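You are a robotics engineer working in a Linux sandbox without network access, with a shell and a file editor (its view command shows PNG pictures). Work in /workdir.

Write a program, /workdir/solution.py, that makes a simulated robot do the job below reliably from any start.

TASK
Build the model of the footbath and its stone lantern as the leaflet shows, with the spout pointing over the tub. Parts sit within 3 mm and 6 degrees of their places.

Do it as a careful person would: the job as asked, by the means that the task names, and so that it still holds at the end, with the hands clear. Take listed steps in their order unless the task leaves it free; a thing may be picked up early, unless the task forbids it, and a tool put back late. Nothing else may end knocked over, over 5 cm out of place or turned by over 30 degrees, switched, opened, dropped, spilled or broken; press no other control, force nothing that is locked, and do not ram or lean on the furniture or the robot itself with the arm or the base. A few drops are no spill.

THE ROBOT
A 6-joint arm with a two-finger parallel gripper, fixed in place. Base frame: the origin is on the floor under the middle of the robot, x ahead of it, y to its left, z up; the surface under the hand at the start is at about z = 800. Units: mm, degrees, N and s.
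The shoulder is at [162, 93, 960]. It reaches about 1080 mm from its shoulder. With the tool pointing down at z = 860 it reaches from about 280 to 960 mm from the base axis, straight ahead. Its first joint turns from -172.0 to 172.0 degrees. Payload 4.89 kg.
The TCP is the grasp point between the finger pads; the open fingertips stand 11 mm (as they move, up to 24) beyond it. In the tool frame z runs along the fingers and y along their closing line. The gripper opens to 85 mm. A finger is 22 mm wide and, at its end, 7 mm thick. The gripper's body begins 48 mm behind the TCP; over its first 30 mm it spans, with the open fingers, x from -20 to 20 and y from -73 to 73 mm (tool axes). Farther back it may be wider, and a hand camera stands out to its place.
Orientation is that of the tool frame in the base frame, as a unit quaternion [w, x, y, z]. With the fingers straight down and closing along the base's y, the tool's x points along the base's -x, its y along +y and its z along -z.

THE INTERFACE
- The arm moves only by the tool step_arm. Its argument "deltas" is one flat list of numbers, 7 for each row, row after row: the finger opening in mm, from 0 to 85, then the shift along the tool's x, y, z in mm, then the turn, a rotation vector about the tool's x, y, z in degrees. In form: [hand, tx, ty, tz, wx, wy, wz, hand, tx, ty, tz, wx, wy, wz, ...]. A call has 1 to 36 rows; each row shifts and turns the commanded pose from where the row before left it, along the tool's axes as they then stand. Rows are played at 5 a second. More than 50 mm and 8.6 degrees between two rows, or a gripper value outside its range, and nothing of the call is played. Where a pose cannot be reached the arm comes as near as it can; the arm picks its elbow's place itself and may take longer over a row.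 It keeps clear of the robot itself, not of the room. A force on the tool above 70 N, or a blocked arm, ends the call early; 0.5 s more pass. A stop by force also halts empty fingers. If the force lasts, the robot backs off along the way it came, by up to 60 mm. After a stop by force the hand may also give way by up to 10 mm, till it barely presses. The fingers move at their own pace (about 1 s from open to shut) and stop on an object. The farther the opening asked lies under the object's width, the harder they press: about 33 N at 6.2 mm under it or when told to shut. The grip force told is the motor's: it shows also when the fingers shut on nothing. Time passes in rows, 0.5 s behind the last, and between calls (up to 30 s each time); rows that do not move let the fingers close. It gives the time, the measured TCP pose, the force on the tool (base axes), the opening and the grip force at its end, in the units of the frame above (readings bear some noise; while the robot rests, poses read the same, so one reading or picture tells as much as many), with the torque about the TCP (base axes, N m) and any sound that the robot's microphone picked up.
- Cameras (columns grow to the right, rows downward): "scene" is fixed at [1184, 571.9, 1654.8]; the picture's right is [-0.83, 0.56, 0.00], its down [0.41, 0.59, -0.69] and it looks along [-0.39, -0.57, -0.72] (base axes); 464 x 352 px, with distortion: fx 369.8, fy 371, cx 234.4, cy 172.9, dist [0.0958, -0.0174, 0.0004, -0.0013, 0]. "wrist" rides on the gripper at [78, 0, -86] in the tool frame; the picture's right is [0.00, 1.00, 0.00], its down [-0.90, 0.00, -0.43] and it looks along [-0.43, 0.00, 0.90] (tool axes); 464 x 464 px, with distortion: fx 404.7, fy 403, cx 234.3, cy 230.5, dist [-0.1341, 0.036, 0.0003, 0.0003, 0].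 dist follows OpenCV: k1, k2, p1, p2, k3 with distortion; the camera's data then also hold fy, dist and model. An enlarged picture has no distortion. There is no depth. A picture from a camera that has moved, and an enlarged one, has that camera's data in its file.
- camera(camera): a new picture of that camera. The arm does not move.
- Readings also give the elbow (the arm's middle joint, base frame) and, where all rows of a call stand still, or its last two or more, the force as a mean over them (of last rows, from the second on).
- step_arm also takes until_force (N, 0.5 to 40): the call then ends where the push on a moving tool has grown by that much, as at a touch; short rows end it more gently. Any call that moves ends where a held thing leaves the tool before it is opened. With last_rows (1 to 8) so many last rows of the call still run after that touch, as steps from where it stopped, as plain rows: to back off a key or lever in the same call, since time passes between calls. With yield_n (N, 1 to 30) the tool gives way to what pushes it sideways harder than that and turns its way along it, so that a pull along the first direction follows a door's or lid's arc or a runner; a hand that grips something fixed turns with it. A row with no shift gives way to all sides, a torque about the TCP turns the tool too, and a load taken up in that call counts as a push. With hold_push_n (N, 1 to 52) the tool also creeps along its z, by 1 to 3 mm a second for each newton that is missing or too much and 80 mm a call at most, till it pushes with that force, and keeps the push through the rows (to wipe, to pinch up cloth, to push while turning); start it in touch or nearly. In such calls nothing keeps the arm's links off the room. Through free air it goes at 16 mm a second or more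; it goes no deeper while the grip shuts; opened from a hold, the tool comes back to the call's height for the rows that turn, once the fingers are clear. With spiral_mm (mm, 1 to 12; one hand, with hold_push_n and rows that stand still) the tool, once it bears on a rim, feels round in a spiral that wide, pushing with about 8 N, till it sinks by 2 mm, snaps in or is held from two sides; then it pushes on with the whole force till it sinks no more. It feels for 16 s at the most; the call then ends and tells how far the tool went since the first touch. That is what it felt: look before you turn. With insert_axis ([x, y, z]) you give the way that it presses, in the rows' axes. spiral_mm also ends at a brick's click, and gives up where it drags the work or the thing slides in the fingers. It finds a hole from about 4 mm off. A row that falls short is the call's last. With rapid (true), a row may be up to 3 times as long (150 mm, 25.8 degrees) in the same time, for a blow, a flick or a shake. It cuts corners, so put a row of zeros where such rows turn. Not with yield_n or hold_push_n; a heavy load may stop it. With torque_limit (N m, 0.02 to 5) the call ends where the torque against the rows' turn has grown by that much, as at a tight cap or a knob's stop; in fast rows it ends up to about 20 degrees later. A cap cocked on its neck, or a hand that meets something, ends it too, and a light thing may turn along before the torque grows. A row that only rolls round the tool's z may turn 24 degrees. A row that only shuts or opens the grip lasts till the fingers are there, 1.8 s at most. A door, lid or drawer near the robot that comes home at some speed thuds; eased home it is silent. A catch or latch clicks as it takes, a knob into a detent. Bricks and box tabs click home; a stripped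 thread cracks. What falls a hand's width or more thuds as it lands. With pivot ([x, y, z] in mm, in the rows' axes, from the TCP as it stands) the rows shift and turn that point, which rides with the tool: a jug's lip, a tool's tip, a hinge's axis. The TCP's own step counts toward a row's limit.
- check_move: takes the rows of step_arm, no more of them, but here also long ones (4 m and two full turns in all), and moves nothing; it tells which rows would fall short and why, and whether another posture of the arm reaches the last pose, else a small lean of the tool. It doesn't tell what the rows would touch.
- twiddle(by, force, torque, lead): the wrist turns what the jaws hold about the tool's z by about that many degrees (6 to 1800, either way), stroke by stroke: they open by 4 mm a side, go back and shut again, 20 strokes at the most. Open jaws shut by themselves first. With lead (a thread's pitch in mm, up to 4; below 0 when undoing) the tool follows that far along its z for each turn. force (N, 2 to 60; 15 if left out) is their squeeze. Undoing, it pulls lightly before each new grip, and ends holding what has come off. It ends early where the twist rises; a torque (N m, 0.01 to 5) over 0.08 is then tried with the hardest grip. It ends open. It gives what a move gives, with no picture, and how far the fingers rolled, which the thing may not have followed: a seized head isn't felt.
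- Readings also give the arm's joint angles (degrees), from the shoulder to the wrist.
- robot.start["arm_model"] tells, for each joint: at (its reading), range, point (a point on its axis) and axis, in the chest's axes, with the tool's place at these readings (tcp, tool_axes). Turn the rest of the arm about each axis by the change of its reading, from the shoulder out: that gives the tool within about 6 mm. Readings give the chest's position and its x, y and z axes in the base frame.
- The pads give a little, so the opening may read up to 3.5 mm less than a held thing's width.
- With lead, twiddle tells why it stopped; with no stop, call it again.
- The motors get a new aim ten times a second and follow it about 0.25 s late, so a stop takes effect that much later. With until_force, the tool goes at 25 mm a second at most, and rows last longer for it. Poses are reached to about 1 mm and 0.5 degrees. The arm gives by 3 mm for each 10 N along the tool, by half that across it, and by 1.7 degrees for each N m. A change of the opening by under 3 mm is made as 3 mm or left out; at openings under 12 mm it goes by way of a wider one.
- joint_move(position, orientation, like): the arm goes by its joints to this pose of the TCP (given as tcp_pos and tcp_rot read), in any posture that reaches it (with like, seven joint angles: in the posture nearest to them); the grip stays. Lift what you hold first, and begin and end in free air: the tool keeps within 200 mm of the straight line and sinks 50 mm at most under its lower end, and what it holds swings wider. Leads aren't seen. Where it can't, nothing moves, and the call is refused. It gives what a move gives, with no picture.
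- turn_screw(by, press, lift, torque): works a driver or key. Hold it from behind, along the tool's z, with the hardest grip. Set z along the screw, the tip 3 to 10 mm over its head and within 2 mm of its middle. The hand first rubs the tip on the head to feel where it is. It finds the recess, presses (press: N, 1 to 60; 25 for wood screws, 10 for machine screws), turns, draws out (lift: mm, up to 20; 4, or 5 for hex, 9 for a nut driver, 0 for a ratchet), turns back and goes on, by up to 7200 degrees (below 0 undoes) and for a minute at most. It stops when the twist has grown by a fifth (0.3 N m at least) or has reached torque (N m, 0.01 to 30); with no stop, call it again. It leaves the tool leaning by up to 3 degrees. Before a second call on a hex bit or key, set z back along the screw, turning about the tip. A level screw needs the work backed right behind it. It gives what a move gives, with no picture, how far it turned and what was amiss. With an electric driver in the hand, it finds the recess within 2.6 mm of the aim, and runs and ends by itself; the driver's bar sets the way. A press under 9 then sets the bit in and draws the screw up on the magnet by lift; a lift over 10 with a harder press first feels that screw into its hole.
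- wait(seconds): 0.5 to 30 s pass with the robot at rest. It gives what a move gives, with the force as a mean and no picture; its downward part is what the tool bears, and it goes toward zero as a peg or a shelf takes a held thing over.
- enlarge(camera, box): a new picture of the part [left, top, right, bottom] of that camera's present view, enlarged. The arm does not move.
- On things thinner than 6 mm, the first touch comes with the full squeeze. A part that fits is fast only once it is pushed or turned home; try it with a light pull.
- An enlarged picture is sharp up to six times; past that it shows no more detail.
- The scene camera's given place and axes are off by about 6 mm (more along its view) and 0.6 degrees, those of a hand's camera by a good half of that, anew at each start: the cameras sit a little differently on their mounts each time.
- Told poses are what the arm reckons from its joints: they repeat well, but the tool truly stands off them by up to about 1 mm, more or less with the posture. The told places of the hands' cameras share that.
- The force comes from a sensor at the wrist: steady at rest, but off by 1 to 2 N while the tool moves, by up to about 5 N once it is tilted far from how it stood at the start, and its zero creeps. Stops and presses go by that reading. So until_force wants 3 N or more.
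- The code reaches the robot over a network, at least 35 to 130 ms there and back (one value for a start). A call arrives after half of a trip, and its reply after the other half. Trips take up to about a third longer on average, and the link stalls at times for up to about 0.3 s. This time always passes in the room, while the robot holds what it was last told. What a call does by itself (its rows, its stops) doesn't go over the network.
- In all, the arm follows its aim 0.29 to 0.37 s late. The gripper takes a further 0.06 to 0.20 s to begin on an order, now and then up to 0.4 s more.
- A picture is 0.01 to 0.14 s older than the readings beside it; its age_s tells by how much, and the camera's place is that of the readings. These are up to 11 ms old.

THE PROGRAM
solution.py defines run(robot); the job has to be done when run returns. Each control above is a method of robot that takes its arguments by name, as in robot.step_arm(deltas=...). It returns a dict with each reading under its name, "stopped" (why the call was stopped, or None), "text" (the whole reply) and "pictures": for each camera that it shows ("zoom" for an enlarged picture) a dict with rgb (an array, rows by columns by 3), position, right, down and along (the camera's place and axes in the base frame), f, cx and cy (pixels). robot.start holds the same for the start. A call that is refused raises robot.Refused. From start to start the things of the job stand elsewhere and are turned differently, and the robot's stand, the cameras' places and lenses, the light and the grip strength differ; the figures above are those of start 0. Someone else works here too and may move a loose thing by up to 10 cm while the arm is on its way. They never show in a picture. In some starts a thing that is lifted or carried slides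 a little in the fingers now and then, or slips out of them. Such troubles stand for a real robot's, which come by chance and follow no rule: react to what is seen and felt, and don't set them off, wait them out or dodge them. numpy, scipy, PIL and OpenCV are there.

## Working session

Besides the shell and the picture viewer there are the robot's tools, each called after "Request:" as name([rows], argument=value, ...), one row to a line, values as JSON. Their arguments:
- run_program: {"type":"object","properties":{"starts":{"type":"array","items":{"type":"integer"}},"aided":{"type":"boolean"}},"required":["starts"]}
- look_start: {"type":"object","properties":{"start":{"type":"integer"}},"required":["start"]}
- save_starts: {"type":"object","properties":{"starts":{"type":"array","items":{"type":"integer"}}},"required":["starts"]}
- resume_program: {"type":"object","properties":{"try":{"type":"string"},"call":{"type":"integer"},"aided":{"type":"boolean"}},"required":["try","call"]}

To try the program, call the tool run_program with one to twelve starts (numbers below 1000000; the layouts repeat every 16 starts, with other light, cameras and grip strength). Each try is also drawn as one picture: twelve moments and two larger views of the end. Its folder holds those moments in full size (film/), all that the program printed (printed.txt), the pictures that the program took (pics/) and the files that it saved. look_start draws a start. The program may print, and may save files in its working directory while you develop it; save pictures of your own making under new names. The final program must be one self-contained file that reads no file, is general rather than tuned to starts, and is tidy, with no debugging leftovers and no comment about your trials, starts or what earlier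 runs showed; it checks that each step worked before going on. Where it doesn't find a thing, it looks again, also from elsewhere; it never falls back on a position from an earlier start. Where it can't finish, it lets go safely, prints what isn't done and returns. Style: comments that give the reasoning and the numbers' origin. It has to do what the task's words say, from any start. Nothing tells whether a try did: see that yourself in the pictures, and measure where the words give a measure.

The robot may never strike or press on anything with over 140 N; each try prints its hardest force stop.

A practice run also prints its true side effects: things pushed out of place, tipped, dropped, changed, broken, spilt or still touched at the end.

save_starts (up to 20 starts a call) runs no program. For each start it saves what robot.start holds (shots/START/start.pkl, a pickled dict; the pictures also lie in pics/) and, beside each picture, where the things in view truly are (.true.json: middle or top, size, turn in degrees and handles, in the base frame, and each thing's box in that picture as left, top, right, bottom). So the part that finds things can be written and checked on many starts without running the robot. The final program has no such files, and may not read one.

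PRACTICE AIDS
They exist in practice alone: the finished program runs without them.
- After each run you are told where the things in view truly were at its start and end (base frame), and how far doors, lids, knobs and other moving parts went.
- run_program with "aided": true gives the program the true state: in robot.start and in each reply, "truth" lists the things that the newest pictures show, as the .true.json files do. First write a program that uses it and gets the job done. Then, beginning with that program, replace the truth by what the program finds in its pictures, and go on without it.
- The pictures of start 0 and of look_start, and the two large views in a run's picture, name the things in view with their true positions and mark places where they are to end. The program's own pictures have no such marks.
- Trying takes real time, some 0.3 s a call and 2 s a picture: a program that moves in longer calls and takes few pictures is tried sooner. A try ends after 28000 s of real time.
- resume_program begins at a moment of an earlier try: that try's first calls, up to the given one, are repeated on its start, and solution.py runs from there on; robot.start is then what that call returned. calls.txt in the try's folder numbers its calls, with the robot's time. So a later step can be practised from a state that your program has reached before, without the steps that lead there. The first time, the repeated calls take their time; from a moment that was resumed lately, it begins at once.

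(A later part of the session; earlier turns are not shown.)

```bash
cd /workdir && cat src/e_fit.py src/f_grip.py
```

```text
# ------------------------------------------------- fitting shapes to pictures

def solve_edges(rows, offsets, strengths, worth, reach, sigma, gone):
    """The step that best brings each point onto one of the edges found beside it.
    sigma is how far each unknown is expected to stray, gone how far it already has."""
    step = np.zeros(rows.shape[1])
    for width in reach * np.array([0.8, 0.6, 0.45, 0.35, 0.35]):
        weights = strengths ** 2 / (1 + ((offsets - (rows @ step)[:, None]) / width) ** 2) ** 2
        pick = np.arange(len(rows)), weights.argmax(1)
        weighted = rows.T * (weights[pick] * worth)
        step = np.linalg.solve(weighted @ rows + np.diag(sigma ** -2.0), weighted @ offsets[pick] - gone / sigma ** 2)
    return step


def motion_rows(points, across, frame):
    """How far the points move across their edges for each mm and degree of the frame."""
    lever = np.cross(points - frame[:3, 3], across) * np.pi / 180
    return np.hstack([across @ frame[:3, :3], lever @ frame[:3, :3]])


def refine(bodies, view, others, frame, sigma, reaches=(2.0, 1.2, 0.7)):
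    """The common move that lays the bodies' edges on those in the picture.
    sigma gives the expected error along and about the frame's axes."""
    move, gone, sigma = np.eye(4), np.zeros(6), np.array(sigma, float)
    for reach in reaches:
        moved = [Body(body.shape, move @ body.pose) for body in bodies]
        outlines = [view.outline(body, without(moved, body) + others) for body in moved]
        points, along, sure = map(np.concatenate, zip(*outlines))
        if len(points) < 8:
            break
        across, offsets, strengths = view.edges_across(points, along, reach)
        # Neighbouring points err alike, so all count as about 30 measurements of 0.1 mm and 0.3 pixels.
        scale = view.scale(points)
        worth = np.where(sure, 1.0, 0.5) * min(0.5, 30 / len(points)) / (0.1 ** 2 + (0.3 / scale) ** 2)
        rows = motion_rows(points, across, move @ frame)
        step = solve_edges(rows, offsets, strengths, worth, max(reach, 1.5 / scale.mean()), sigma, gone)
        move, gone = move @ frame @ nudge(step) @ inverse(frame), gone + step
    return move


def edge_shares(points, along, view):
    """Each point's share in the outline's two main directions, so that
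    a beam's ends count for as much as its long sides."""
    tangent = unit(view.project(points + along) - view.project(points))
    shares = (tangent @ np.linalg.eigh(tangent.T @ tangent)[1]) ** 2 + 0.003
    return shares / shares.sum(0)


def support(body, view, others):
    """How much of the body's sure edges the picture shows where they should be, from 0 to 1."""
    points, along, sure = view.outline(body, others)
    if sure.sum() < 8:
        return 0.0
    _, offsets, strengths = view.edges_across(points[sure], along[sure], 1.0)
    slack = np.hypot(0.5, 0.9 / view.scale(body.middle))
    found = (np.minimum(1, 1.5 * strengths) * np.exp(-(offsets / slack) ** 4)).max(1)
    return float(np.sort(found @ edge_shares(points[sure], along[sure], view)) @ (0.7, 0.3))


def match(body, moves, view, others, slack):
    """For each small move of the body, how near to edges (within about slack mm) it brings its outline."""
    points, along, sure = view.outline(body, others)
    every = sure.sum() // 130 + 1
    points, along = points[sure][::every], along[sure][::every]
    if len(points) < 8:
        return np.zeros(len(moves))
    shares = edge_shares(points, along, view).mean(1)
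    turns = moves[:, :3, :3].transpose(0, 2, 1)
    points = points @ turns + moves[:, None, :3, 3]
    pixels = view.project(points)
    tangent = view.project(points + along @ turns) - pixels
    direction = np.round(np.arctan2(tangent[..., 1], tangent[..., 0]) * 8 / np.pi).astype(int) % 8
    u, v = np.moveaxis(np.clip(pixels.round().astype(int), 0, view.size - 1), -1, 0)
    distance = view.edge_distances[direction, v, u] / max(1.5, slack * view.scale(body.middle))
    return (view.within(pixels) / (1 + distance ** 2)) @ shares


def grid_of_moves(frame, *ranges):
    """All moves made of these shifts along and turns about the frame's axes."""
    steps = np.stack(np.meshgrid(*ranges), -1).reshape(-1, 6)
    moves = np.tile(np.eye(4), (len(steps), 1, 1))
    moves[:, :3, 3] = steps[:, :3]
    moves[:, :3, :3] = Rotation.from_rotvec(steps[:, 3:], degrees=True).as_matrix()
    return frame @ moves @ inverse(frame)


def span(reach, step):
    return np.arange(-round(reach / step), round(reach / step) + 1) * float(step)


def contrast(body, moves, view, others, paint, slack):
    """For each small move of the body, how much more of the paint lies slack mm
    inside the border of its painted faces than as far outside. Bare wood goes by its edges."""
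    points, along, _ = view.outline(body, others)
    across = unit(np.cross(along, view.eye - points))
    mask, step = view.painted(body).astype(int), across * 2 / view.scale(body.middle)
    side = view.sample(mask, points + step) - view.sample(mask, points - step)
    keep = np.flatnonzero(side)
    keep = keep[::len(keep) // 70 + 1]
    if len(keep) < 8:
        return match(body, moves, view, others, 0.75 * slack)
    inward = across[keep] * side[keep, None] * slack
    inside, outside = (
        view.sample(paint, (points[keep] + way) @ moves[:, :3, :3].transpose(0, 2, 1) + moves[:, None, :3, 3])
        for way in (inward, -inward))
    return (inside - outside).mean(1)


def likeness(body, view, others):
    """How well the picture shows the body, from 0 to 1: by its edges, by its paint
    where it should be, and by the lack of that paint around it."""
    free = ~view.cover(others, fingers=True)
    inside = ndimage.binary_erosion(view.painted(body), iterations=2) & free
    around = cv2.distanceTransform((~view.cover([body])).astype(np.uint8), cv2.DIST_L2, 3) / view.scale(body.middle)
    around = (around > 1.5) & (around < 5) & free
    edges = support(body, view, others)
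    if inside.sum() < 30 or around.sum() < 30:
        return edges * 0.8
    paint = view.paint(body.shape.paints)
    return edges * float(np.clip(0.15 + paint[inside].mean() - 1.5 * paint[around].mean(), 0, 1))


def track(body, view, others, reach, yaw):
    """Looks for a resting body within so many mm and degrees. Returns (support, body)."""
    shape, step = body.shape, max(0.5, reach / 6)
    moves = grid_of_moves(frame_at(carry(body.pose, shape.paint_middle)), span(reach, step), span(reach, step),
                          0, 0, 0, span(yaw, min(3, 80 / shape.radius)))
    body = Body(shape, moves[match(body, moves, view, others, step).argmax()] @ body.pose)
    body.pose = refine([body], view, others, frame_at(body.middle), (3, 3, 0.1, 0.05, 0.05, 4)) @ body.pose
    return support(body, view, others), body


def track_in_hand(part, view, others, frame):
    """Measures a held part, which may have slid along the pads or turned between them;
    `frame` is the tool's, set where they touch. Returns (score, part)."""
    def fit(move, play, handicap):
        moved = Body(part.shape, move @ part.pose)
        moved.pose = refine([moved], view, others, frame, (0.2 + play, 0.15, play, 0.1, play, 0.3), (1.0, 0.6)) @ moved.pose
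        return support(moved, view, others) - handicap, moved

    fits = [fit(np.eye(4), 0.08, 0.0)]
    if fits[0][0] < 0.9:
        # One picture tells depth poorly, so a slide must explain it the better the longer it is.
        for reach, swing in ((5, 3), (12, 24)):
            moves = grid_of_moves(frame, span(reach, reach / 10), 0, span(reach, reach / 10), 0, span(swing, swing ** 0.25), 0)
            far = lengths(part.corners @ (moves[:, :3, :3] - np.eye(3)).transpose(0, 2, 1) + moves[:, None, :3, 3]).max(1)
            handicaps = 0.04 + 0.025 * np.sqrt(far)
            scores = match(part, moves, view, others, reach / 10) - handicaps
            fits += [fit(moves[k], reach / 10, handicaps[k]) for k in np.argsort(-scores)[:40:8]]
    return likeliest(fits)


def likeliest(fits):
    return max(fits, key=lambda fit: fit[0], default=(0.0, None))


def search(shape, rest, spot, reach, view, others):
    """Looks for the shape, resting so but turned any way, with its paint within
    `reach` of the line of sight to the spot. Returns (likeness, body)."""
    step = max(1.5, reach / (8 if shape.paints & PAINTS.keys() else 20), shape.paint_length / 50)
    yaw = min(15.0, np.degrees(3.5 * step / shape.paint_length))
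    paint = np.where(view.cover(others, fingers=True), np.float32(0.3), view.paint(shape.paints))
    paint = cv2.GaussianBlur(paint, (0, 0), 0.5 * step * view.scale(spot))
    middle = carry(rest, shape.paint_middle)
    centre = view.ground(view.project(spot), middle[2])
    moves = grid_of_moves(frame_at(centre), span(reach, step), span(reach, step), 0, 0, 0, 0)
    found = []
    for way in np.arange(0, 360 / shape.turns if abs(rest[2, 2]) > 0.99 else 360, yaw):
        body = Body(shape, shift(*centre) @ turn(z=way) @ shift(*-middle) @ rest)
        scores = contrast(body, moves, view, [], paint, step)
        found.append((scores.max(), Body(shape, moves[scores.argmax()] @ body.pose)))
    found.sort(key=lambda fit: -fit[0])
    bodies = [track(body, view, others, 1.5 * step, yaw)[1] for score, body in found[:4]
              if score > max(0.2, 0.8 * found[0][0])]
    return likeliest((likeness(body, view, others), body) for body in bodies)


def solve_mount(views, base, others):
    """The base's pose and the correction of the camera's that best explain the pictures."""
    # What is known beforehand: the base lies flat on the table, the camera is off by about 3 mm and 0.4 degrees.
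    rows = [np.diag(1 / np.array([8, 8, 0.5, 0.03, 0.03, 2, 3, 3, 4, 0.4, 0.4, 0.4]))]
    offsets = [rows[0][2] * (TABLE - base.pose[2, 3])]
    clear = Counter()
    for view in views:
        view.fingers = view.fingers[2:]     # the pads must not count as hidden by themselves
        # A picture counts as 12 readings: of 0.5 mm on the base, which shares the arm's error, and 0.3 on the pads.
        for body, reach, error in ((base, 10, 0.5), (Body(PADS, view.tool), 8, 0.3)):
            frame = frame_at(body.middle, view.pose)
            moves = grid_of_moves(frame, span(reach, 1.2), span(reach, 1.2), span(10, 2), 0, 0, 0)
            seen = Body(body.shape, moves[match(body, moves, view, others, 1.0).argmax()] @ body.pose)
            seen.pose = refine([seen], view, others, frame, (3, 3, 4, 1, 1, 1)) @ seen.pose
            if support(seen, view, others) > 0.55:
                points, along, _ = view.outline(seen, others)
                across = unit(np.cross(along, view.eye - points)) * np.sqrt(12 / len(points)) / error
                rows.append(np.hstack([motion_rows(points, across, base.pose) * (body is base),
                                       -motion_rows(points, across, view.pose)]))
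                offsets.append(((points - carry(body.pose @ inverse(seen.pose), points)) * across).sum(1))
                clear[body.shape.name] += 1
    if clear["base"] < 3:
        raise Trouble("too few clear pictures of the base to set the camera right")
    step = np.linalg.lstsq(np.vstack(rows), np.concatenate(offsets), rcond=None)[0]
    return base.pose @ nudge(step[:6]), nudge(step[6:])


def blobs(view, paints, known):
    """The sharp-edged patches of these paints that no known body accounts for. Each is
    given by its border, taken as 12 mm over the table, and its area in mm2."""
    taken = cv2.distanceTransform((~view.cover(known, fingers=True)).astype(np.uint8), cv2.DIST_L2, 3) < 5
    mask = ((view.paint(paints) > 0.5) & ~taken).astype(np.uint8)
    mask = ndimage.binary_fill_holes(cv2.morphologyEx(mask, cv2.MORPH_CLOSE, np.ones((5, 5)))).astype(np.uint8)
    mask = cv2.morphologyEx(mask, cv2.MORPH_OPEN, np.ones((5, 5)))
    for contour in cv2.findContours(mask, cv2.RETR_EXTERNAL, cv2.CHAIN_APPROX_NONE)[0]:
        u, v = contour[:, 0].T
        points = view.ground(contour[:, 0], TABLE + 12)
        area = cv2.contourArea(points[:, :2].astype(np.float32))
        if area > 100 and (view.edge_distances[:, v, u].min(0) < 3).mean() > 0.35:     # glare has no edges
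            yield points, area


def extent(points):
    """The middle and the (width, length) of the smallest rectangle round the points, seen from above."""
    middle, sides, _ = cv2.minAreaRect(points[:, :2].astype(np.float32))
    return np.array([*middle, points[0, 2]]), np.sort(sides)


# -------------------------------------------------------- choosing a grip

AIR = 4.0       # between each open pad and the part
SQUEEZE = 8.0       # asked under the part's width: the full grip comes at 6.2 mm
APPROACH = 50.0     # the hand comes and goes along its fingers for so far


class Grip:
    """The tool's pose in the part's frame, the width between the pads, and the
    middle of what they touch (tool frame)."""

    def __init__(self, pose, width, contact, cost, air=AIR):
        self.pose, self.width, self.contact, self.cost = pose, width, contact, cost
        self.opening = width + 2 * air


# The leaflet is taken 20 mm inside the top edge of its board, with the hand in the board's plane.
LEAFLET_GRIPS = [
    Grip(shift(x, 141, 245.6) @ turn(x=-29.6) @ turn(y=lean) @ DOWN @ turn(z=flip) @ shift(z=-20), 4.0, 15 * Z,
         0.05 * abs(lean) + 0.02 * abs(x), 22.0)
    for x in (-190, -100, 0, 100, 190) for lean in (-60, -40, -20, 0, 20, 40, 60) for flip in (0, 180)
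    if abs(lean) <= 20 or lean * x > 150 * abs(lean)]


@lru_cache(maxsize=None)
def grips(shape):
    """All grips on the shape's flats, in groups that share the tool's direction. A grip costs
    the more the less of the pads it uses, the sooner a sliding part would leave
    their tips, and the farther it is from the centre of mass."""
    groups = []
    for axis, low, high in shape.flats:
        across, low, high = np.eye(3)[axis], np.array(low, float), np.array(high, float)
        centre, width = (low + high) / 2, high[axis] - low[axis]
        ranges = [np.arange(a + 0.5, b) if k != axis else centre[k] for k, (a, b) in enumerate(zip(low, high))]
        face = np.stack(np.meshgrid(*ranges), -1).reshape(-1, 3) - centre       # a point for each mm2
        for tilt in np.arange(0, 360, 7.5):
            along = carry(turn(*across * tilt), Y if axis == 2 else -Z)
            way = shift(*centre)
            way[:3, :3] = np.stack([np.cross(across, along), across, along], 1)
            points, group = face @ way[:3, :3], []
            for side in (0, -7, 7, -16, 16, -30, 30):
                strip = points[np.abs(points[:, 0] - side) < 11]
                for depth in (5, 6, 7.3, 9.3, 11, 13, 16, 20, 25) if len(strip) else ():
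                    tip = strip[:, 2].min() - 0.5 + depth
                    touched, place = strip[strip[:, 2] < tip], np.array([side, 0, tip - fingertip(width)])
                    if len(touched) >= 60:
                        lever = carry(way, touched.mean(0)) - shape.balance
                        cost = (150 / len(touched) + 6 / depth + 0.02 * depth
                                + 0.04 * norm(lever[:2]) + 0.02 * abs(side))
                        group.append(Grip(way @ shift(*place), width, touched.mean(0) - place, cost))
            if group:
                groups += [group, [Grip(grip.pose @ turn(z=180), width, grip.contact * (-1, 1, 1), grip.cost)
                                   for grip in group]]
    return groups


class Site:
    """A part at some pose, and how well the hand gets at it there."""

    def __init__(self, body, room):
        self.body, self.room = body, room
        self.near = room.skin[lengths(room.skin - body.middle) < 240]
        self.own = carry(body.pose, body.shape.skin)
        self._costs = {}

    def lean_cost(self, grip):
        lean = angle(self.body.pose[:3, :3] @ grip.pose[:3, 2], -Z)
        return 0.015 * lean + (lean / 45) ** 2 if lean < 70 else np.inf

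    def cost(self, grip):
        """0 with 5 mm or more to spare all round, infinite with under 1.2 mm or out of reach."""
        if grip not in self._costs:
            gap = self._gap(self.body.pose @ grip.pose, grip)
            self._costs[grip] = 2 / gap - 0.4 if gap >= 1.2 else np.inf
        return self._costs[grip]

    def _gap(self, tool, grip):
        gap, height = 5.0, hand_height(tool, grip.width - 1)
        # Open, the hand moves along its fingers; shut, it moves straight up or down with the part.
        passes = [(tool @ shift(z=-back), grip.opening) for back in (0, 15, 30, APPROACH)]
        passes += [(shift(z=up) @ tool, grip.width) for up in (0, 15, 30, APPROACH)]
        if height < 1.2 or any(self.room.link_gap(passes[k][0]) < LINK_MARGIN for k in (0, 3, 7)):
            return 0.0
        if min(hand_gap(carry(inverse(pose), self.own), opening) for pose, opening in passes[:3]) < 1.5:
            return 0.0
        near = self.near[self.near[:, 2] > TABLE + height - 1.2]      # heights are known well enough for that
        for pose, opening in passes:
            gap = min(gap, hand_gap(carry(inverse(pose), near), opening))
            if gap < 1.2:
                break
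        return gap


def choose_grip(source, goals, penalty):
    """The best (grip, goal) that takes the part at the source and sets it
    at one of the goals, or None. penalty(grip, goal) adds to a direction's cost."""
    options = []
    for group in grips(source.body.shape):
        for goal in goals:
            cost = source.lean_cost(group[0]) + goal.lean_cost(group[0])
            if cost < np.inf:
                cost += penalty(group[len(group) // 10], goal)
                options += [(cost + grip.cost, grip, goal) for grip in group]
    least, best = np.inf, None
    for cost, grip, goal in sorted(options, key=lambda option: option[0]):
        if cost >= least:
            break
        cost += source.cost(grip)
        if cost < least and cost + goal.cost(grip) < least:
            least, best = cost + goal.cost(grip), (grip, goal)
    return best
```

```bash
cd /workdir && cat src/g_shop.py src/h_hand.py
```

```text
# ------------------------------------------------------ finding the things

SURE = 0.62     # right fits have a likeness of 0.7 to 1, wrong ones under 0.6


class Shop:
    """What is known of the room, and the looking that keeps it true."""

    def __init__(self, robot):
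        self.arm = Arm(robot)
        self.eyes = Eyes(robot, self.arm)
        scene = robot.start["pictures"]["scene"]
        position, along = np.array(scene["position"]), np.array(scene["along"])
        self.centre = position + along * (TABLE - position[2]) / along[2]       # where to look first
        self.last_seen = self.centre        # where the part was that last went missing
        self.bodies = []        # all that stands in the room
        self.held = None        # the part in the hand, with its pose in the tool's frame
        self.base = self.rack = self.leaflet = self.leaflet_home = self.table = None

    def loose(self):
        return [body for body in self.bodies if body.shape in KIT and body.seat is None]

    def missing(self):
        """The kinds of the parts whose places are not known."""
        known = Counter(body.shape for body in self.bodies + [self.held] if body)
        return list((Counter(KIT) - known).elements())

    def forget(self, body):
        self.bodies.remove(body)
        self.last_seen = body.middle

    def go(self, tool):
        self.follow(self.route(tool))

    def route(self, tool):
        load = carry(self.held.pose, self.held.shape.rough) if self.held else None
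        return Room(self.bodies).route(self.arm.tool, tool, max(self.arm.opening, self.arm.asked), load)

    def follow(self, route):
        if route is None:
            raise Trouble("there is no clear way")
        stopped = self.arm.play(route, still=3)
        self.check_hold()
        if stopped:
            raise Bumped(f"the arm was stopped on its way ({stopped})")

    def check_hold(self):
        # With nothing between them the fingers get to the opening asked, 8 mm under the part's width.
        if self.held and self.arm.opening < self.arm.asked + 2:
            raise Dropped("it left the fingers")

    def face(self, point, distance, cost=None):
        """Brings the camera to look at the point from that far; by default from as high
        above and with as little turning as it can. Returns whether it found a way."""
        arm, room = self.arm, Room(self.bodies)
        # Till they are found, the hand stays above the leaflet (264 mm high) and the racked posts (102).
        lowest = 290 if not self.leaflet else 130 if not self.rack else 30
        # Pitched by 8 degrees, the camera has the point midway between the fingers and the picture's top.
        behind = DOWN @ shift(z=-distance) @ turn(x=-8) @ inverse(self.eyes.mount)
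        options = []
        for lean, bearing, roll in itertools.product((6, 18, 30, 42), range(0, 360, 45), range(0, 360, 20)):
            tool = shift(*point) @ turn(z=bearing) @ turn(y=lean) @ turn(z=roll - bearing) @ behind
            found = posture(tool)
            if found and hand_height(tool, 85) > lowest:
                effort = 0.12 * abs(found[0] - arm.roll) + 0.3 * angle(tool[:3, 2], -Z)
                options.append((cost(lean, found[0]) if cost else lean + effort, tool))
        tools = (tool for _, tool in sorted(options, key=lambda option: option[0])
                 if room.free(tool, 85, None, 22) and self.eyes.sight(tool, 85).shows(point[None], self.bodies)[0])
        for tool in itertools.islice(tools, 3):
            route = self.route(tool)
            if route:
                self.follow(route)
                if arm.asked < 85:
                    arm.fingers(85)
                return True
        return False

    def sweep(self, centre, done, fallen=False):
        """Looks over the table, from the centre outward, till `done`. If that was not
        enough it looks once more, from nearer and from other places."""
        for distance in (430, 320):
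            cells = np.stack(np.meshgrid(span(640, 40), span(640, 40), 10), -1).reshape(-1, 3) + self.centre
            radius = lengths((cells - SHOULDER)[:, :2])
            cells = cells[(radius > 300) & (radius < 1080) & (lengths(cells - self.centre) < 660)]
            for body in filter(None, (self.base, self.leaflet)):
                cells = cells[~body.overhangs(cells)]
            aims, last = cells, centre
            while len(aims) and len(cells) and not done():
                # A picture takes in about 0.4 of its distance round its aim.
                gain = (cdist(aims, cells) < 0.4 * distance) @ np.exp(-lengths(cells - centre) / 250)
                if gain.max() < 0.4:
                    break
                last = aims[(gain / (1 + lengths(aims - last) / 1500)).argmax()]
                aims = aims[lengths(aims - last) > 90]
                if self.face(last, distance):
                    view = self.eyes.wide()
                    self.notice(view, fallen)
                    steep = lengths((cells - view.eye)[:, :2]) < 0.75 * distance
                    cells = cells[~(steep & view.shows(cells, self.bodies, 60))]
        return done()

    def notice(self, view, fallen=False):
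        """Adds what the picture shows of the things not found yet."""
        if not self.base:
            return self._notice_base(view)
        if not self.rack:
            self._notice_rack(view)
        fingers = ndimage.binary_dilation(view.cover([], fingers=True), iterations=10)
        for paints in ({"red"}, {"brown"}, {"water"}, {"green"}, {"slate", "stone", "yellow"}, {"white"}):
            for points, _ in blobs(view, paints, self.bodies):
                spot, size = extent(points)
                whole = view.within(view.project(points)).all() and not view.sample(fingers, points).any()
                if not whole or not 280 < norm((spot - SHOULDER)[:2]) < 1150:
                    continue
                guesses = []
                for shape in dict.fromkeys(self.missing()):
                    if shape.paints & paints and (fallen or shape not in (POST, GABLE)):
                        for rest in shape.rests[:None if fallen else 1]:
                            corners = carry(rest, shape.painted)
                            plan = extent(corners)[1]
                            # Seen from aside, a thing looks longer by up to its height.
                            if (0.6 * plan < size).all() and (size < 1.3 * plan + np.ptp(corners[:, 2]) + 60).all():
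                                guesses.append((shape, rest, spot, 6 + np.abs(size - plan).max() / 2))
                if guesses:
                    close = self.eyes.close(points, 22)
                    score, body = likeliest(search(*guess, close, self.bodies) for guess in guesses)
                    if score > SURE and not self._overlaps(body) and self._explains(body, points, view):
                        self.bodies.append(body)

    @staticmethod
    def _explains(body, points, view):
        """Whether the body takes up most of the patch, not just one end of a longer part."""
        return view.sample(ndimage.binary_dilation(view.cover([body]), iterations=5), points).mean() > 0.4

    def _overlaps(self, body):
        points = carry(body.pose, body.shape.rough)
        return any((other.shape.outside(carry(inverse(other.pose), points)) < 1).mean() > 0.3 for other in self.bodies)

    def _notice_base(self, view):
        # Till the base shows where the table is, the warmer part of the picture stands in for it.
        tones = view.tones[view.tones[..., 2] > np.percentile(view.tones[..., 2], 30)]
        order = np.argsort(tones[:, 0] - tones[:, 1])
        view.tint = np.median(tones[order[len(order) * 7 // 10:len(order) * 9 // 10], :2], 0)
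        _, base = likeliest(search(BASE, BASE.rests[0], points.mean(0), 8, view, [])
                            for points, area in blobs(view, {"green"}, []) if 1200 < area < 3000)   # the moss
        if not base:
            return
        # The camera is not set right yet, so the base may seem a few mm off the table.
        seeming = refine([base], view, [], frame_at(base.middle), (3, 3, 5, 0.5, 0.5, 1), (3.0, 2.0, 1.2)) @ base.pose
        if support(Body(BASE, seeming), view, []) > SURE:
            plate = view.cover([base])
            around = ndimage.binary_dilation(plate, iterations=40) & ~view.cover([base], fingers=True)
            self.eyes.tint = np.median(view.tones[around][:, :2], 0)
            self.base, self.centre = base, base.middle * (1, 1, 0) + TABLE * Z
            self.bodies.append(base)

    def _notice_rack(self, view):
        for points, _ in blobs(view, {"brown"}, self.bodies):
            spot, size = extent(points)
            gables = [patch for patch, _ in blobs(view, {"white"}, self.bodies) if norm(patch.mean(0) - spot) < 90]
            if gables and size[0] > 25 and view.within(view.project(spot), 60):
                score, rack = search(FULL_RACK, shift(z=TABLE), spot, 70, view, self.bodies)
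                if score > 0.55 * SURE:      # bare wood on a wooden table shows fewer of its edges
                    self.rack = Body(RACK, rack.pose)
                    self.bodies += [self.rack] + [Body(shape, rack.pose @ pose) for shape, pose in RACKED]
                    return

    def find_leaflet(self, guess):
        """Finds the leaflet's white board within 120 mm of the guess, from before both its ends."""
        views = [self.eyes.wide() for side in (-1, 1)
                 if any(self.face(carry(guess, (side * x, -100, 0)), distance) for x in (170, 50) for distance in (470, 380))]
        leaflet, score = Body(LEAFLET, guess), 0
        others = without(self.bodies, self.leaflet)
        for reach, step, yaws in ((120, 8, span(15, 3)), (10, 2, span(3, 0.5))):
            moves = grid_of_moves(leaflet.pose, span(reach, step), span(reach, step), 0, 0, 0, yaws)
            scores = np.zeros(len(moves))
            for view in views:
                white = view.paint({"white"}) * ~view.cover(others, fingers=True)
                scores += contrast(leaflet, moves, view, [], cv2.GaussianBlur(white, (0, 0), step / 2), step)
            leaflet.pose, score = moves[scores.argmax()] @ leaflet.pose, scores.max()
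        if score < 0.6:
            raise Trouble("the leaflet's stand was not found, so the arm could not keep clear of it")
        self.leaflet, self.bodies = leaflet, others + [leaflet]

    def calibrate(self):
        """Finds how the camera truly sits on the hand: only then are the pads seen where they
        are, and the base in the same place from far and near with the hand rolled any way."""
        side = -1 if self.arm.roll > 0 else 1
        views = [self.eyes.wide() for roll, distance in ((-135, 400), (-135, 250), (-45, 250), (45, 400), (45, 250), (135, 250))
                 if self.face(self.base.middle + 10 * Z, distance, lambda lean, at: abs(lean - 25) + abs(at - side * roll))]
        self.base.pose, correction = solve_mount(views, self.base, [self.leaflet])
        self.eyes.mount = self.eyes.mount @ correction

    def survey(self):
        self.follow(between(self.arm.tool, shift(z=max(0, TABLE + 330 - self.arm.tool[2, 3])) @ self.arm.tool))
        if not self.sweep(self.centre, lambda: self.base):
            raise Trouble("the base was not found")
        self.find_leaflet(self.base.pose @ shift(22, 160))     # it stands along the base's long side
        self.calibrate()
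        self.find_leaflet(self.leaflet.pose)
        self.leaflet_home = self.leaflet.pose
        self.sweep(self.centre, lambda: not self.missing())
        # The base is square to the table, so the rectangle round all that stands there is table too.
        corners = carry(inverse(self.base.pose), np.vstack([body.corners for body in self.bodies]))
        self.table = Body(Shape("table", [block("wood", *((z, *np.ptp(corners, axis=0)[:2]) for z in (-1, 0)))]),
                          self.base.pose @ shift(*middle_of(corners)[:2]))


# --------------------------------------------------------- handling things

class Handler(Shop):
    """Picks things up, sets them down, and moves aside what is in the way."""

    def __init__(self, robot):
        super().__init__(robot)
        self.grip = None

    def plan(self, body, poses, others=None):
        """A grip that takes the body and sets it at one of these poses, with a
        clear way between: (grip, pose) or None."""
        others = without(others or self.bodies, body)
        room = Room(others)

        def penalty(grip, goal):
            postures = [posture(pose @ grip.pose) for pose in (body.pose, goal.body.pose)]
            rolls = [self.arm.roll] + [found[0] if found else 0 for found in postures]
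            # The camera has to see the joint, and the less the hand rolls the better.
            camera = shift(z=20) @ goal.body.pose @ grip.pose @ self.eyes.mount
            blind = Sight(camera, camera, 1, (0, 0), (0, 0), []).hidden(goal.body.middle[None] + 15 * Z, others)[0]
            return 3 * blind + 0.002 * np.abs(np.diff(rolls)).sum()

        found = choose_grip(Site(body, room), [Site(Body(body.shape, pose), room) for pose in poses], penalty)
        if not found:
            return None
        grip, pose = found[0], found[1].body.pose
        ends = [shift(z=APPROACH) @ end @ grip.pose for end in (body.pose, pose)]
        return room.route(*ends, grip.width, carry(inverse(grip.pose), body.shape.rough)) and (grip, pose)

    def look_again(self, body, reach):
        """Measures a loose part anew from where the hand is. Returns whether it is still there."""
        score, seen = track(body, self.eyes.close(body.corners, 12), without(self.bodies, body), reach, 1.3 * reach)
        if score > SURE:
            body.pose = seen.pose
        return score > SURE

    def take(self, body, poses):
        """Picks the body up so that it can be set at one of the poses, and returns that pose."""
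        arm = self.arm
        for attempt in range(4):
            found = self.plan(body, poses)
            if not found:
                raise Trouble("no grip on it is clear")
            self.grip, goal = found
            tool = body.pose @ self.grip.pose
            off = inverse(arm.tool) @ tool @ shift(z=-APPROACH)
            arm.asked = self.grip.opening
            if attempt and norm(off[:3, 3]) < 20 and norm(rotvec(off)) < 12:
                break
            self.go(tool @ shift(z=-APPROACH))
            if not self.look_again(body, 7):
                self.forget(body)
                raise Trouble("it is no longer where it was")
        self.reach_round(tool)
        if not self.look_again(body, 2):
            self.withdraw()
            self.forget(body)
            raise Trouble("it was moved as the hand came")
        self.squeeze()
        # The pads centre and square the part; along them it stays where it was.
        off = inverse(arm.tool) @ body.pose @ self.grip.pose
        self.held = Body(body.shape, shift(off[0, 3], 0, off[2, 3]) @ turn(y=rotvec(off)[1]) @ inverse(self.grip.pose))
        self.forget(body)
        self.follow(between(arm.tool, shift(z=APPROACH) @ arm.tool, 10))
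        return goal

    def reach_round(self, tool):
        """Brings the open fingers round a thing, along their length."""
        self.go(tool @ shift(z=-APPROACH))
        if self.arm.line(tool, stride=10, until_force=5) and norm((self.arm.tool - tool)[:3, 3]) > 2.5:
            self.arm.line(tool @ shift(z=-APPROACH))
            raise Bumped("the fingers met something on their way down")

    def squeeze(self):
        self.arm.fingers(self.grip.width - SQUEEZE)
        if not -3.5 < self.arm.opening - self.grip.width < 2:
            self.withdraw()
            raise Bumped("the fingers did not close on its sides")

    def withdraw(self):
        if self.arm.asked < self.grip.opening:
            self.arm.fingers(self.grip.opening)
        self.arm.line(self.arm.tool @ shift(z=-APPROACH), stride=15, still=3)

    def let_go(self):
        body = Body(self.held.shape, self.arm.tool @ self.held.pose)
        self.held = None
        self.bodies.append(body)
        self.withdraw()
        return body

    def lower(self, tool, force):
        """Goes down to the tool pose till the held part bears with that force, for which
        the arm gives by 0.3 mm a newton. Returns how far above the pose it got."""
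        self.arm.line(shift(z=-3 - 0.3 * force) @ tool, 1.5, 1, until_force=force)
        self.check_hold()
        return self.arm.tool[2, 3] - tool[2, 3]

    def look_in_hand(self, view=None):
        """Measures how the part sits between the pads, and returns it as a body in the room."""
        view = view or self.eyes.close(carry(self.arm.tool, self.held.corners), 12)
        part = Body(self.held.shape, view.tool @ self.held.pose)
        part = track_in_hand(part, view, self.bodies, view.tool @ shift(*self.grip.contact))[1]
        self.held.pose = inverse(view.tool) @ part.pose
        return part

    def set_down(self, pose):
        self.go(shift(z=APPROACH) @ pose @ inverse(self.held.pose))
        self.look_in_hand()
        tool = pose @ inverse(self.held.pose)
        self.follow(between(self.arm.tool, shift(z=10) @ tool, 12))
        self.lower(shift(z=-5) @ tool, 3)
        body = self.let_go()
        body.pose = pose
        if not self.look_again(body, 7):
            self.forget(body)

    def free_places(self, shape, rest, near, others):
        """Up to six places on the table, nearest first, where the shape can rest 30 mm from
        the others and well within reach. Each is a list of poses, turned this way and that."""
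        spots = carry(self.table.pose, np.stack(np.meshgrid(span(700, 20), span(400, 20), 0), -1).reshape(-1, 3))
        spots = spots[self.table.overhangs(spots, -40) & (np.abs(lengths((spots - SHOULDER)[:, :2]) - 660) < 170)]
        taken = cKDTree(Room(others).rough[:, :2])
        spots = spots[taken.query(spots[:, :2])[0] > 40] * (1, 1, 0)
        rest, chosen = shift(*-carry(rest, shape.middle)[:2]) @ rest, []
        for spot in spots[np.argsort(lengths((spots - near)[:, :2]))]:
            if len(chosen) < 6 and all(norm(spot - other) > 110 for other in chosen):
                poses = [shift(*spot) @ turn(z=yaw) @ rest for yaw in range(0, 360, 30)]
                poses = [pose for pose in poses if taken.query(carry(pose, shape.rough)[:, :2])[0].min() > 30]
                if poses:
                    chosen.append(spot)
                    yield poses

    def put_away(self):
        """Sets the held part on the table, the way up in which it hangs, if there is room."""
        shape, room = self.held.shape, Room(self.bodies)
        up = (self.arm.tool @ self.held.pose)[2, :3]
        rests = sorted((rest @ like for rest in shape.rests for like in shape.likes), key=lambda rest: -rest[2, :3] @ up)
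        for poses in self.free_places(shape, rests[0], self.arm.tool[:3, 3], self.bodies):
            tools = [pose @ inverse(self.held.pose) for pose in poses]
            for tool in sorted(tools, key=lambda tool: norm(rotvec(inverse(self.arm.tool) @ tool))):
                if room.free(shift(z=12) @ tool, self.grip.opening, None, 4, LINK_MARGIN) and self.route(shift(z=APPROACH) @ tool):
                    return self.set_down(tool @ self.held.pose)
        raise Trouble("there is no room to set it down")

    def stopover(self, body, goals, others):
        """A pose on the table where the body can be gripped anew: one that is more
        upright, or one from which it can go on to a goal or be stood up. None if there is none."""
        shape, tilt = body.shape, body.shape.tilt(body.pose)
        lying = sorted((rest for rest in shape.rests[1:] if shape.tilt(rest) < tilt + 45),
                       key=lambda rest: (shape.tilt(rest) > tilt - 30, carry(rest, shape.balance)[2]))
        others = without(others, body)
        for rest in shape.rests[:1] + lying:
            for poses in self.free_places(shape, rest, (body.middle + self.base.middle) / 2, others):
                while found := self.plan(body, poses, others):
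                    parked = Body(shape, found[1])
                    stands = [shift(*parked.middle[:2]) @ turn(z=yaw) @ shape.rests[0] for yaw in range(0, 360, 30)]
                    if shape.tilt(rest) < tilt - 30 or self.plan(parked, goals + stands * (tilt > 30), others):
                        return parked.pose
                    poses = [pose for pose in poses if pose is not parked.pose]
        return None

    def leaflet_grip(self, pose, others):
        """A grip on the board's edge, the hand in the board's plane, that is clear all the way to the pose."""
        stages = [Body(LEAFLET, self.leaflet.pose + (pose - self.leaflet.pose) * t) for t in np.linspace(0, 1, 5)]
        rooms = [Room(others + [stage]) for stage in stages]

        def room_to_spare(grip):
            tools = [[stage.pose @ grip.pose @ shift(z=-back) for back in (0, APPROACH)] for stage in stages]
            return min(40, *(room.link_gap(tool) for room, two in zip(rooms, tools) for tool in two))

        best = max(LEAFLET_GRIPS, key=lambda grip: room_to_spare(grip) - grip.cost)
        return best if room_to_spare(best) >= LINK_MARGIN else None

    def leaflet_path(self, pose):
        """The leaflet at stages of its way to the pose, and the things that it would come within 10 mm of."""
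        stages = [Body(LEAFLET, self.leaflet.pose + (pose - self.leaflet.pose) * t) for t in (0.0, 0.5, 1.0)]

        def in_the_way(body):
            points = carry(body.pose, body.shape.skin)
            # What stands close by the leaflet already may be passed as closely.
            margin = 2 if self.leaflet.overhangs(points, 10).any() else 10
            return any(stage.overhangs(points, margin).any() for stage in stages[1:])

        return stages, [body for body in without(self.bodies, self.leaflet) if in_the_way(body)]

    def slide_leaflet(self, pose):
        """Slides the leaflet over the table to the pose, after moving aside the parts in its way."""
        stages, blockers = self.leaflet_path(pose)
        for body in blockers:
            others = without(self.bodies, body) + stages + [Body(LEAFLET, self.leaflet_home)]
            places = self.free_places(body.shape, body.shape.rests[0], body.middle, others)
            poses = next((poses for poses in places if self.plan(body, poses)), None)
            if not poses:
                raise Trouble(f"the {body.shape.name} is in the leaflet's way")
            self.set_down(self.take(body, poses))
        self.grip = self.leaflet_grip(pose, without(self.bodies, self.leaflet))
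        if not self.grip:
            raise Trouble("no grip on the leaflet is clear")
        arm = self.arm
        arm.asked = self.grip.opening
        self.reach_round(self.leaflet.pose @ self.grip.pose)
        self.squeeze()
        stopped = arm.line(pose @ self.grip.pose, stride=10, until_force=20)
        self.leaflet.pose = frame_at((*(arm.tool @ inverse(self.grip.pose))[:2, 3], pose[2, 3]), pose)
        self.withdraw()
        self.find_leaflet(self.leaflet.pose)
        if stopped:
            raise Bumped(f"the leaflet did not slide freely ({stopped})")

    def make_way(self, works):
        """Slides the leaflet along the base, no farther than needed for works(bodies)
        to hold. Returns whether that could be had."""
        others = without(self.bodies, self.leaflet)
        if works(self.bodies):
            return True
        if not works(others):
            return False
        # Set square to the base, its foot passes the base at an even distance.
        foot = carry(self.leaflet_home, (0, 98, 0))
        poses = [frame_at(foot, self.base.pose) @ shift(along, -98) for along in span(420, 30)]
        options = []
        for pose in poses:
            blockers = self.leaflet_path(pose)[1]
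            if set(blockers) <= set(self.loose()) and self.table.overhangs(carry(pose, [(-100, 0, 0), (100, 0, 0)])).all():
                options.append((norm((pose - self.leaflet.pose)[:3, 3]) + 400 * len(blockers), pose))
        for _, pose in sorted(options, key=lambda option: option[0]):
            # It has to work too if the leaflet ends 15 mm short.
            short = shift(*15 * unit((self.leaflet.pose - pose)[:3, 3])) @ pose
            if all(works(others + [Body(LEAFLET, at)]) for at in (short, pose)) and self.leaflet_grip(pose, others):
                self.slide_leaflet(pose)
                return True
        return False
```

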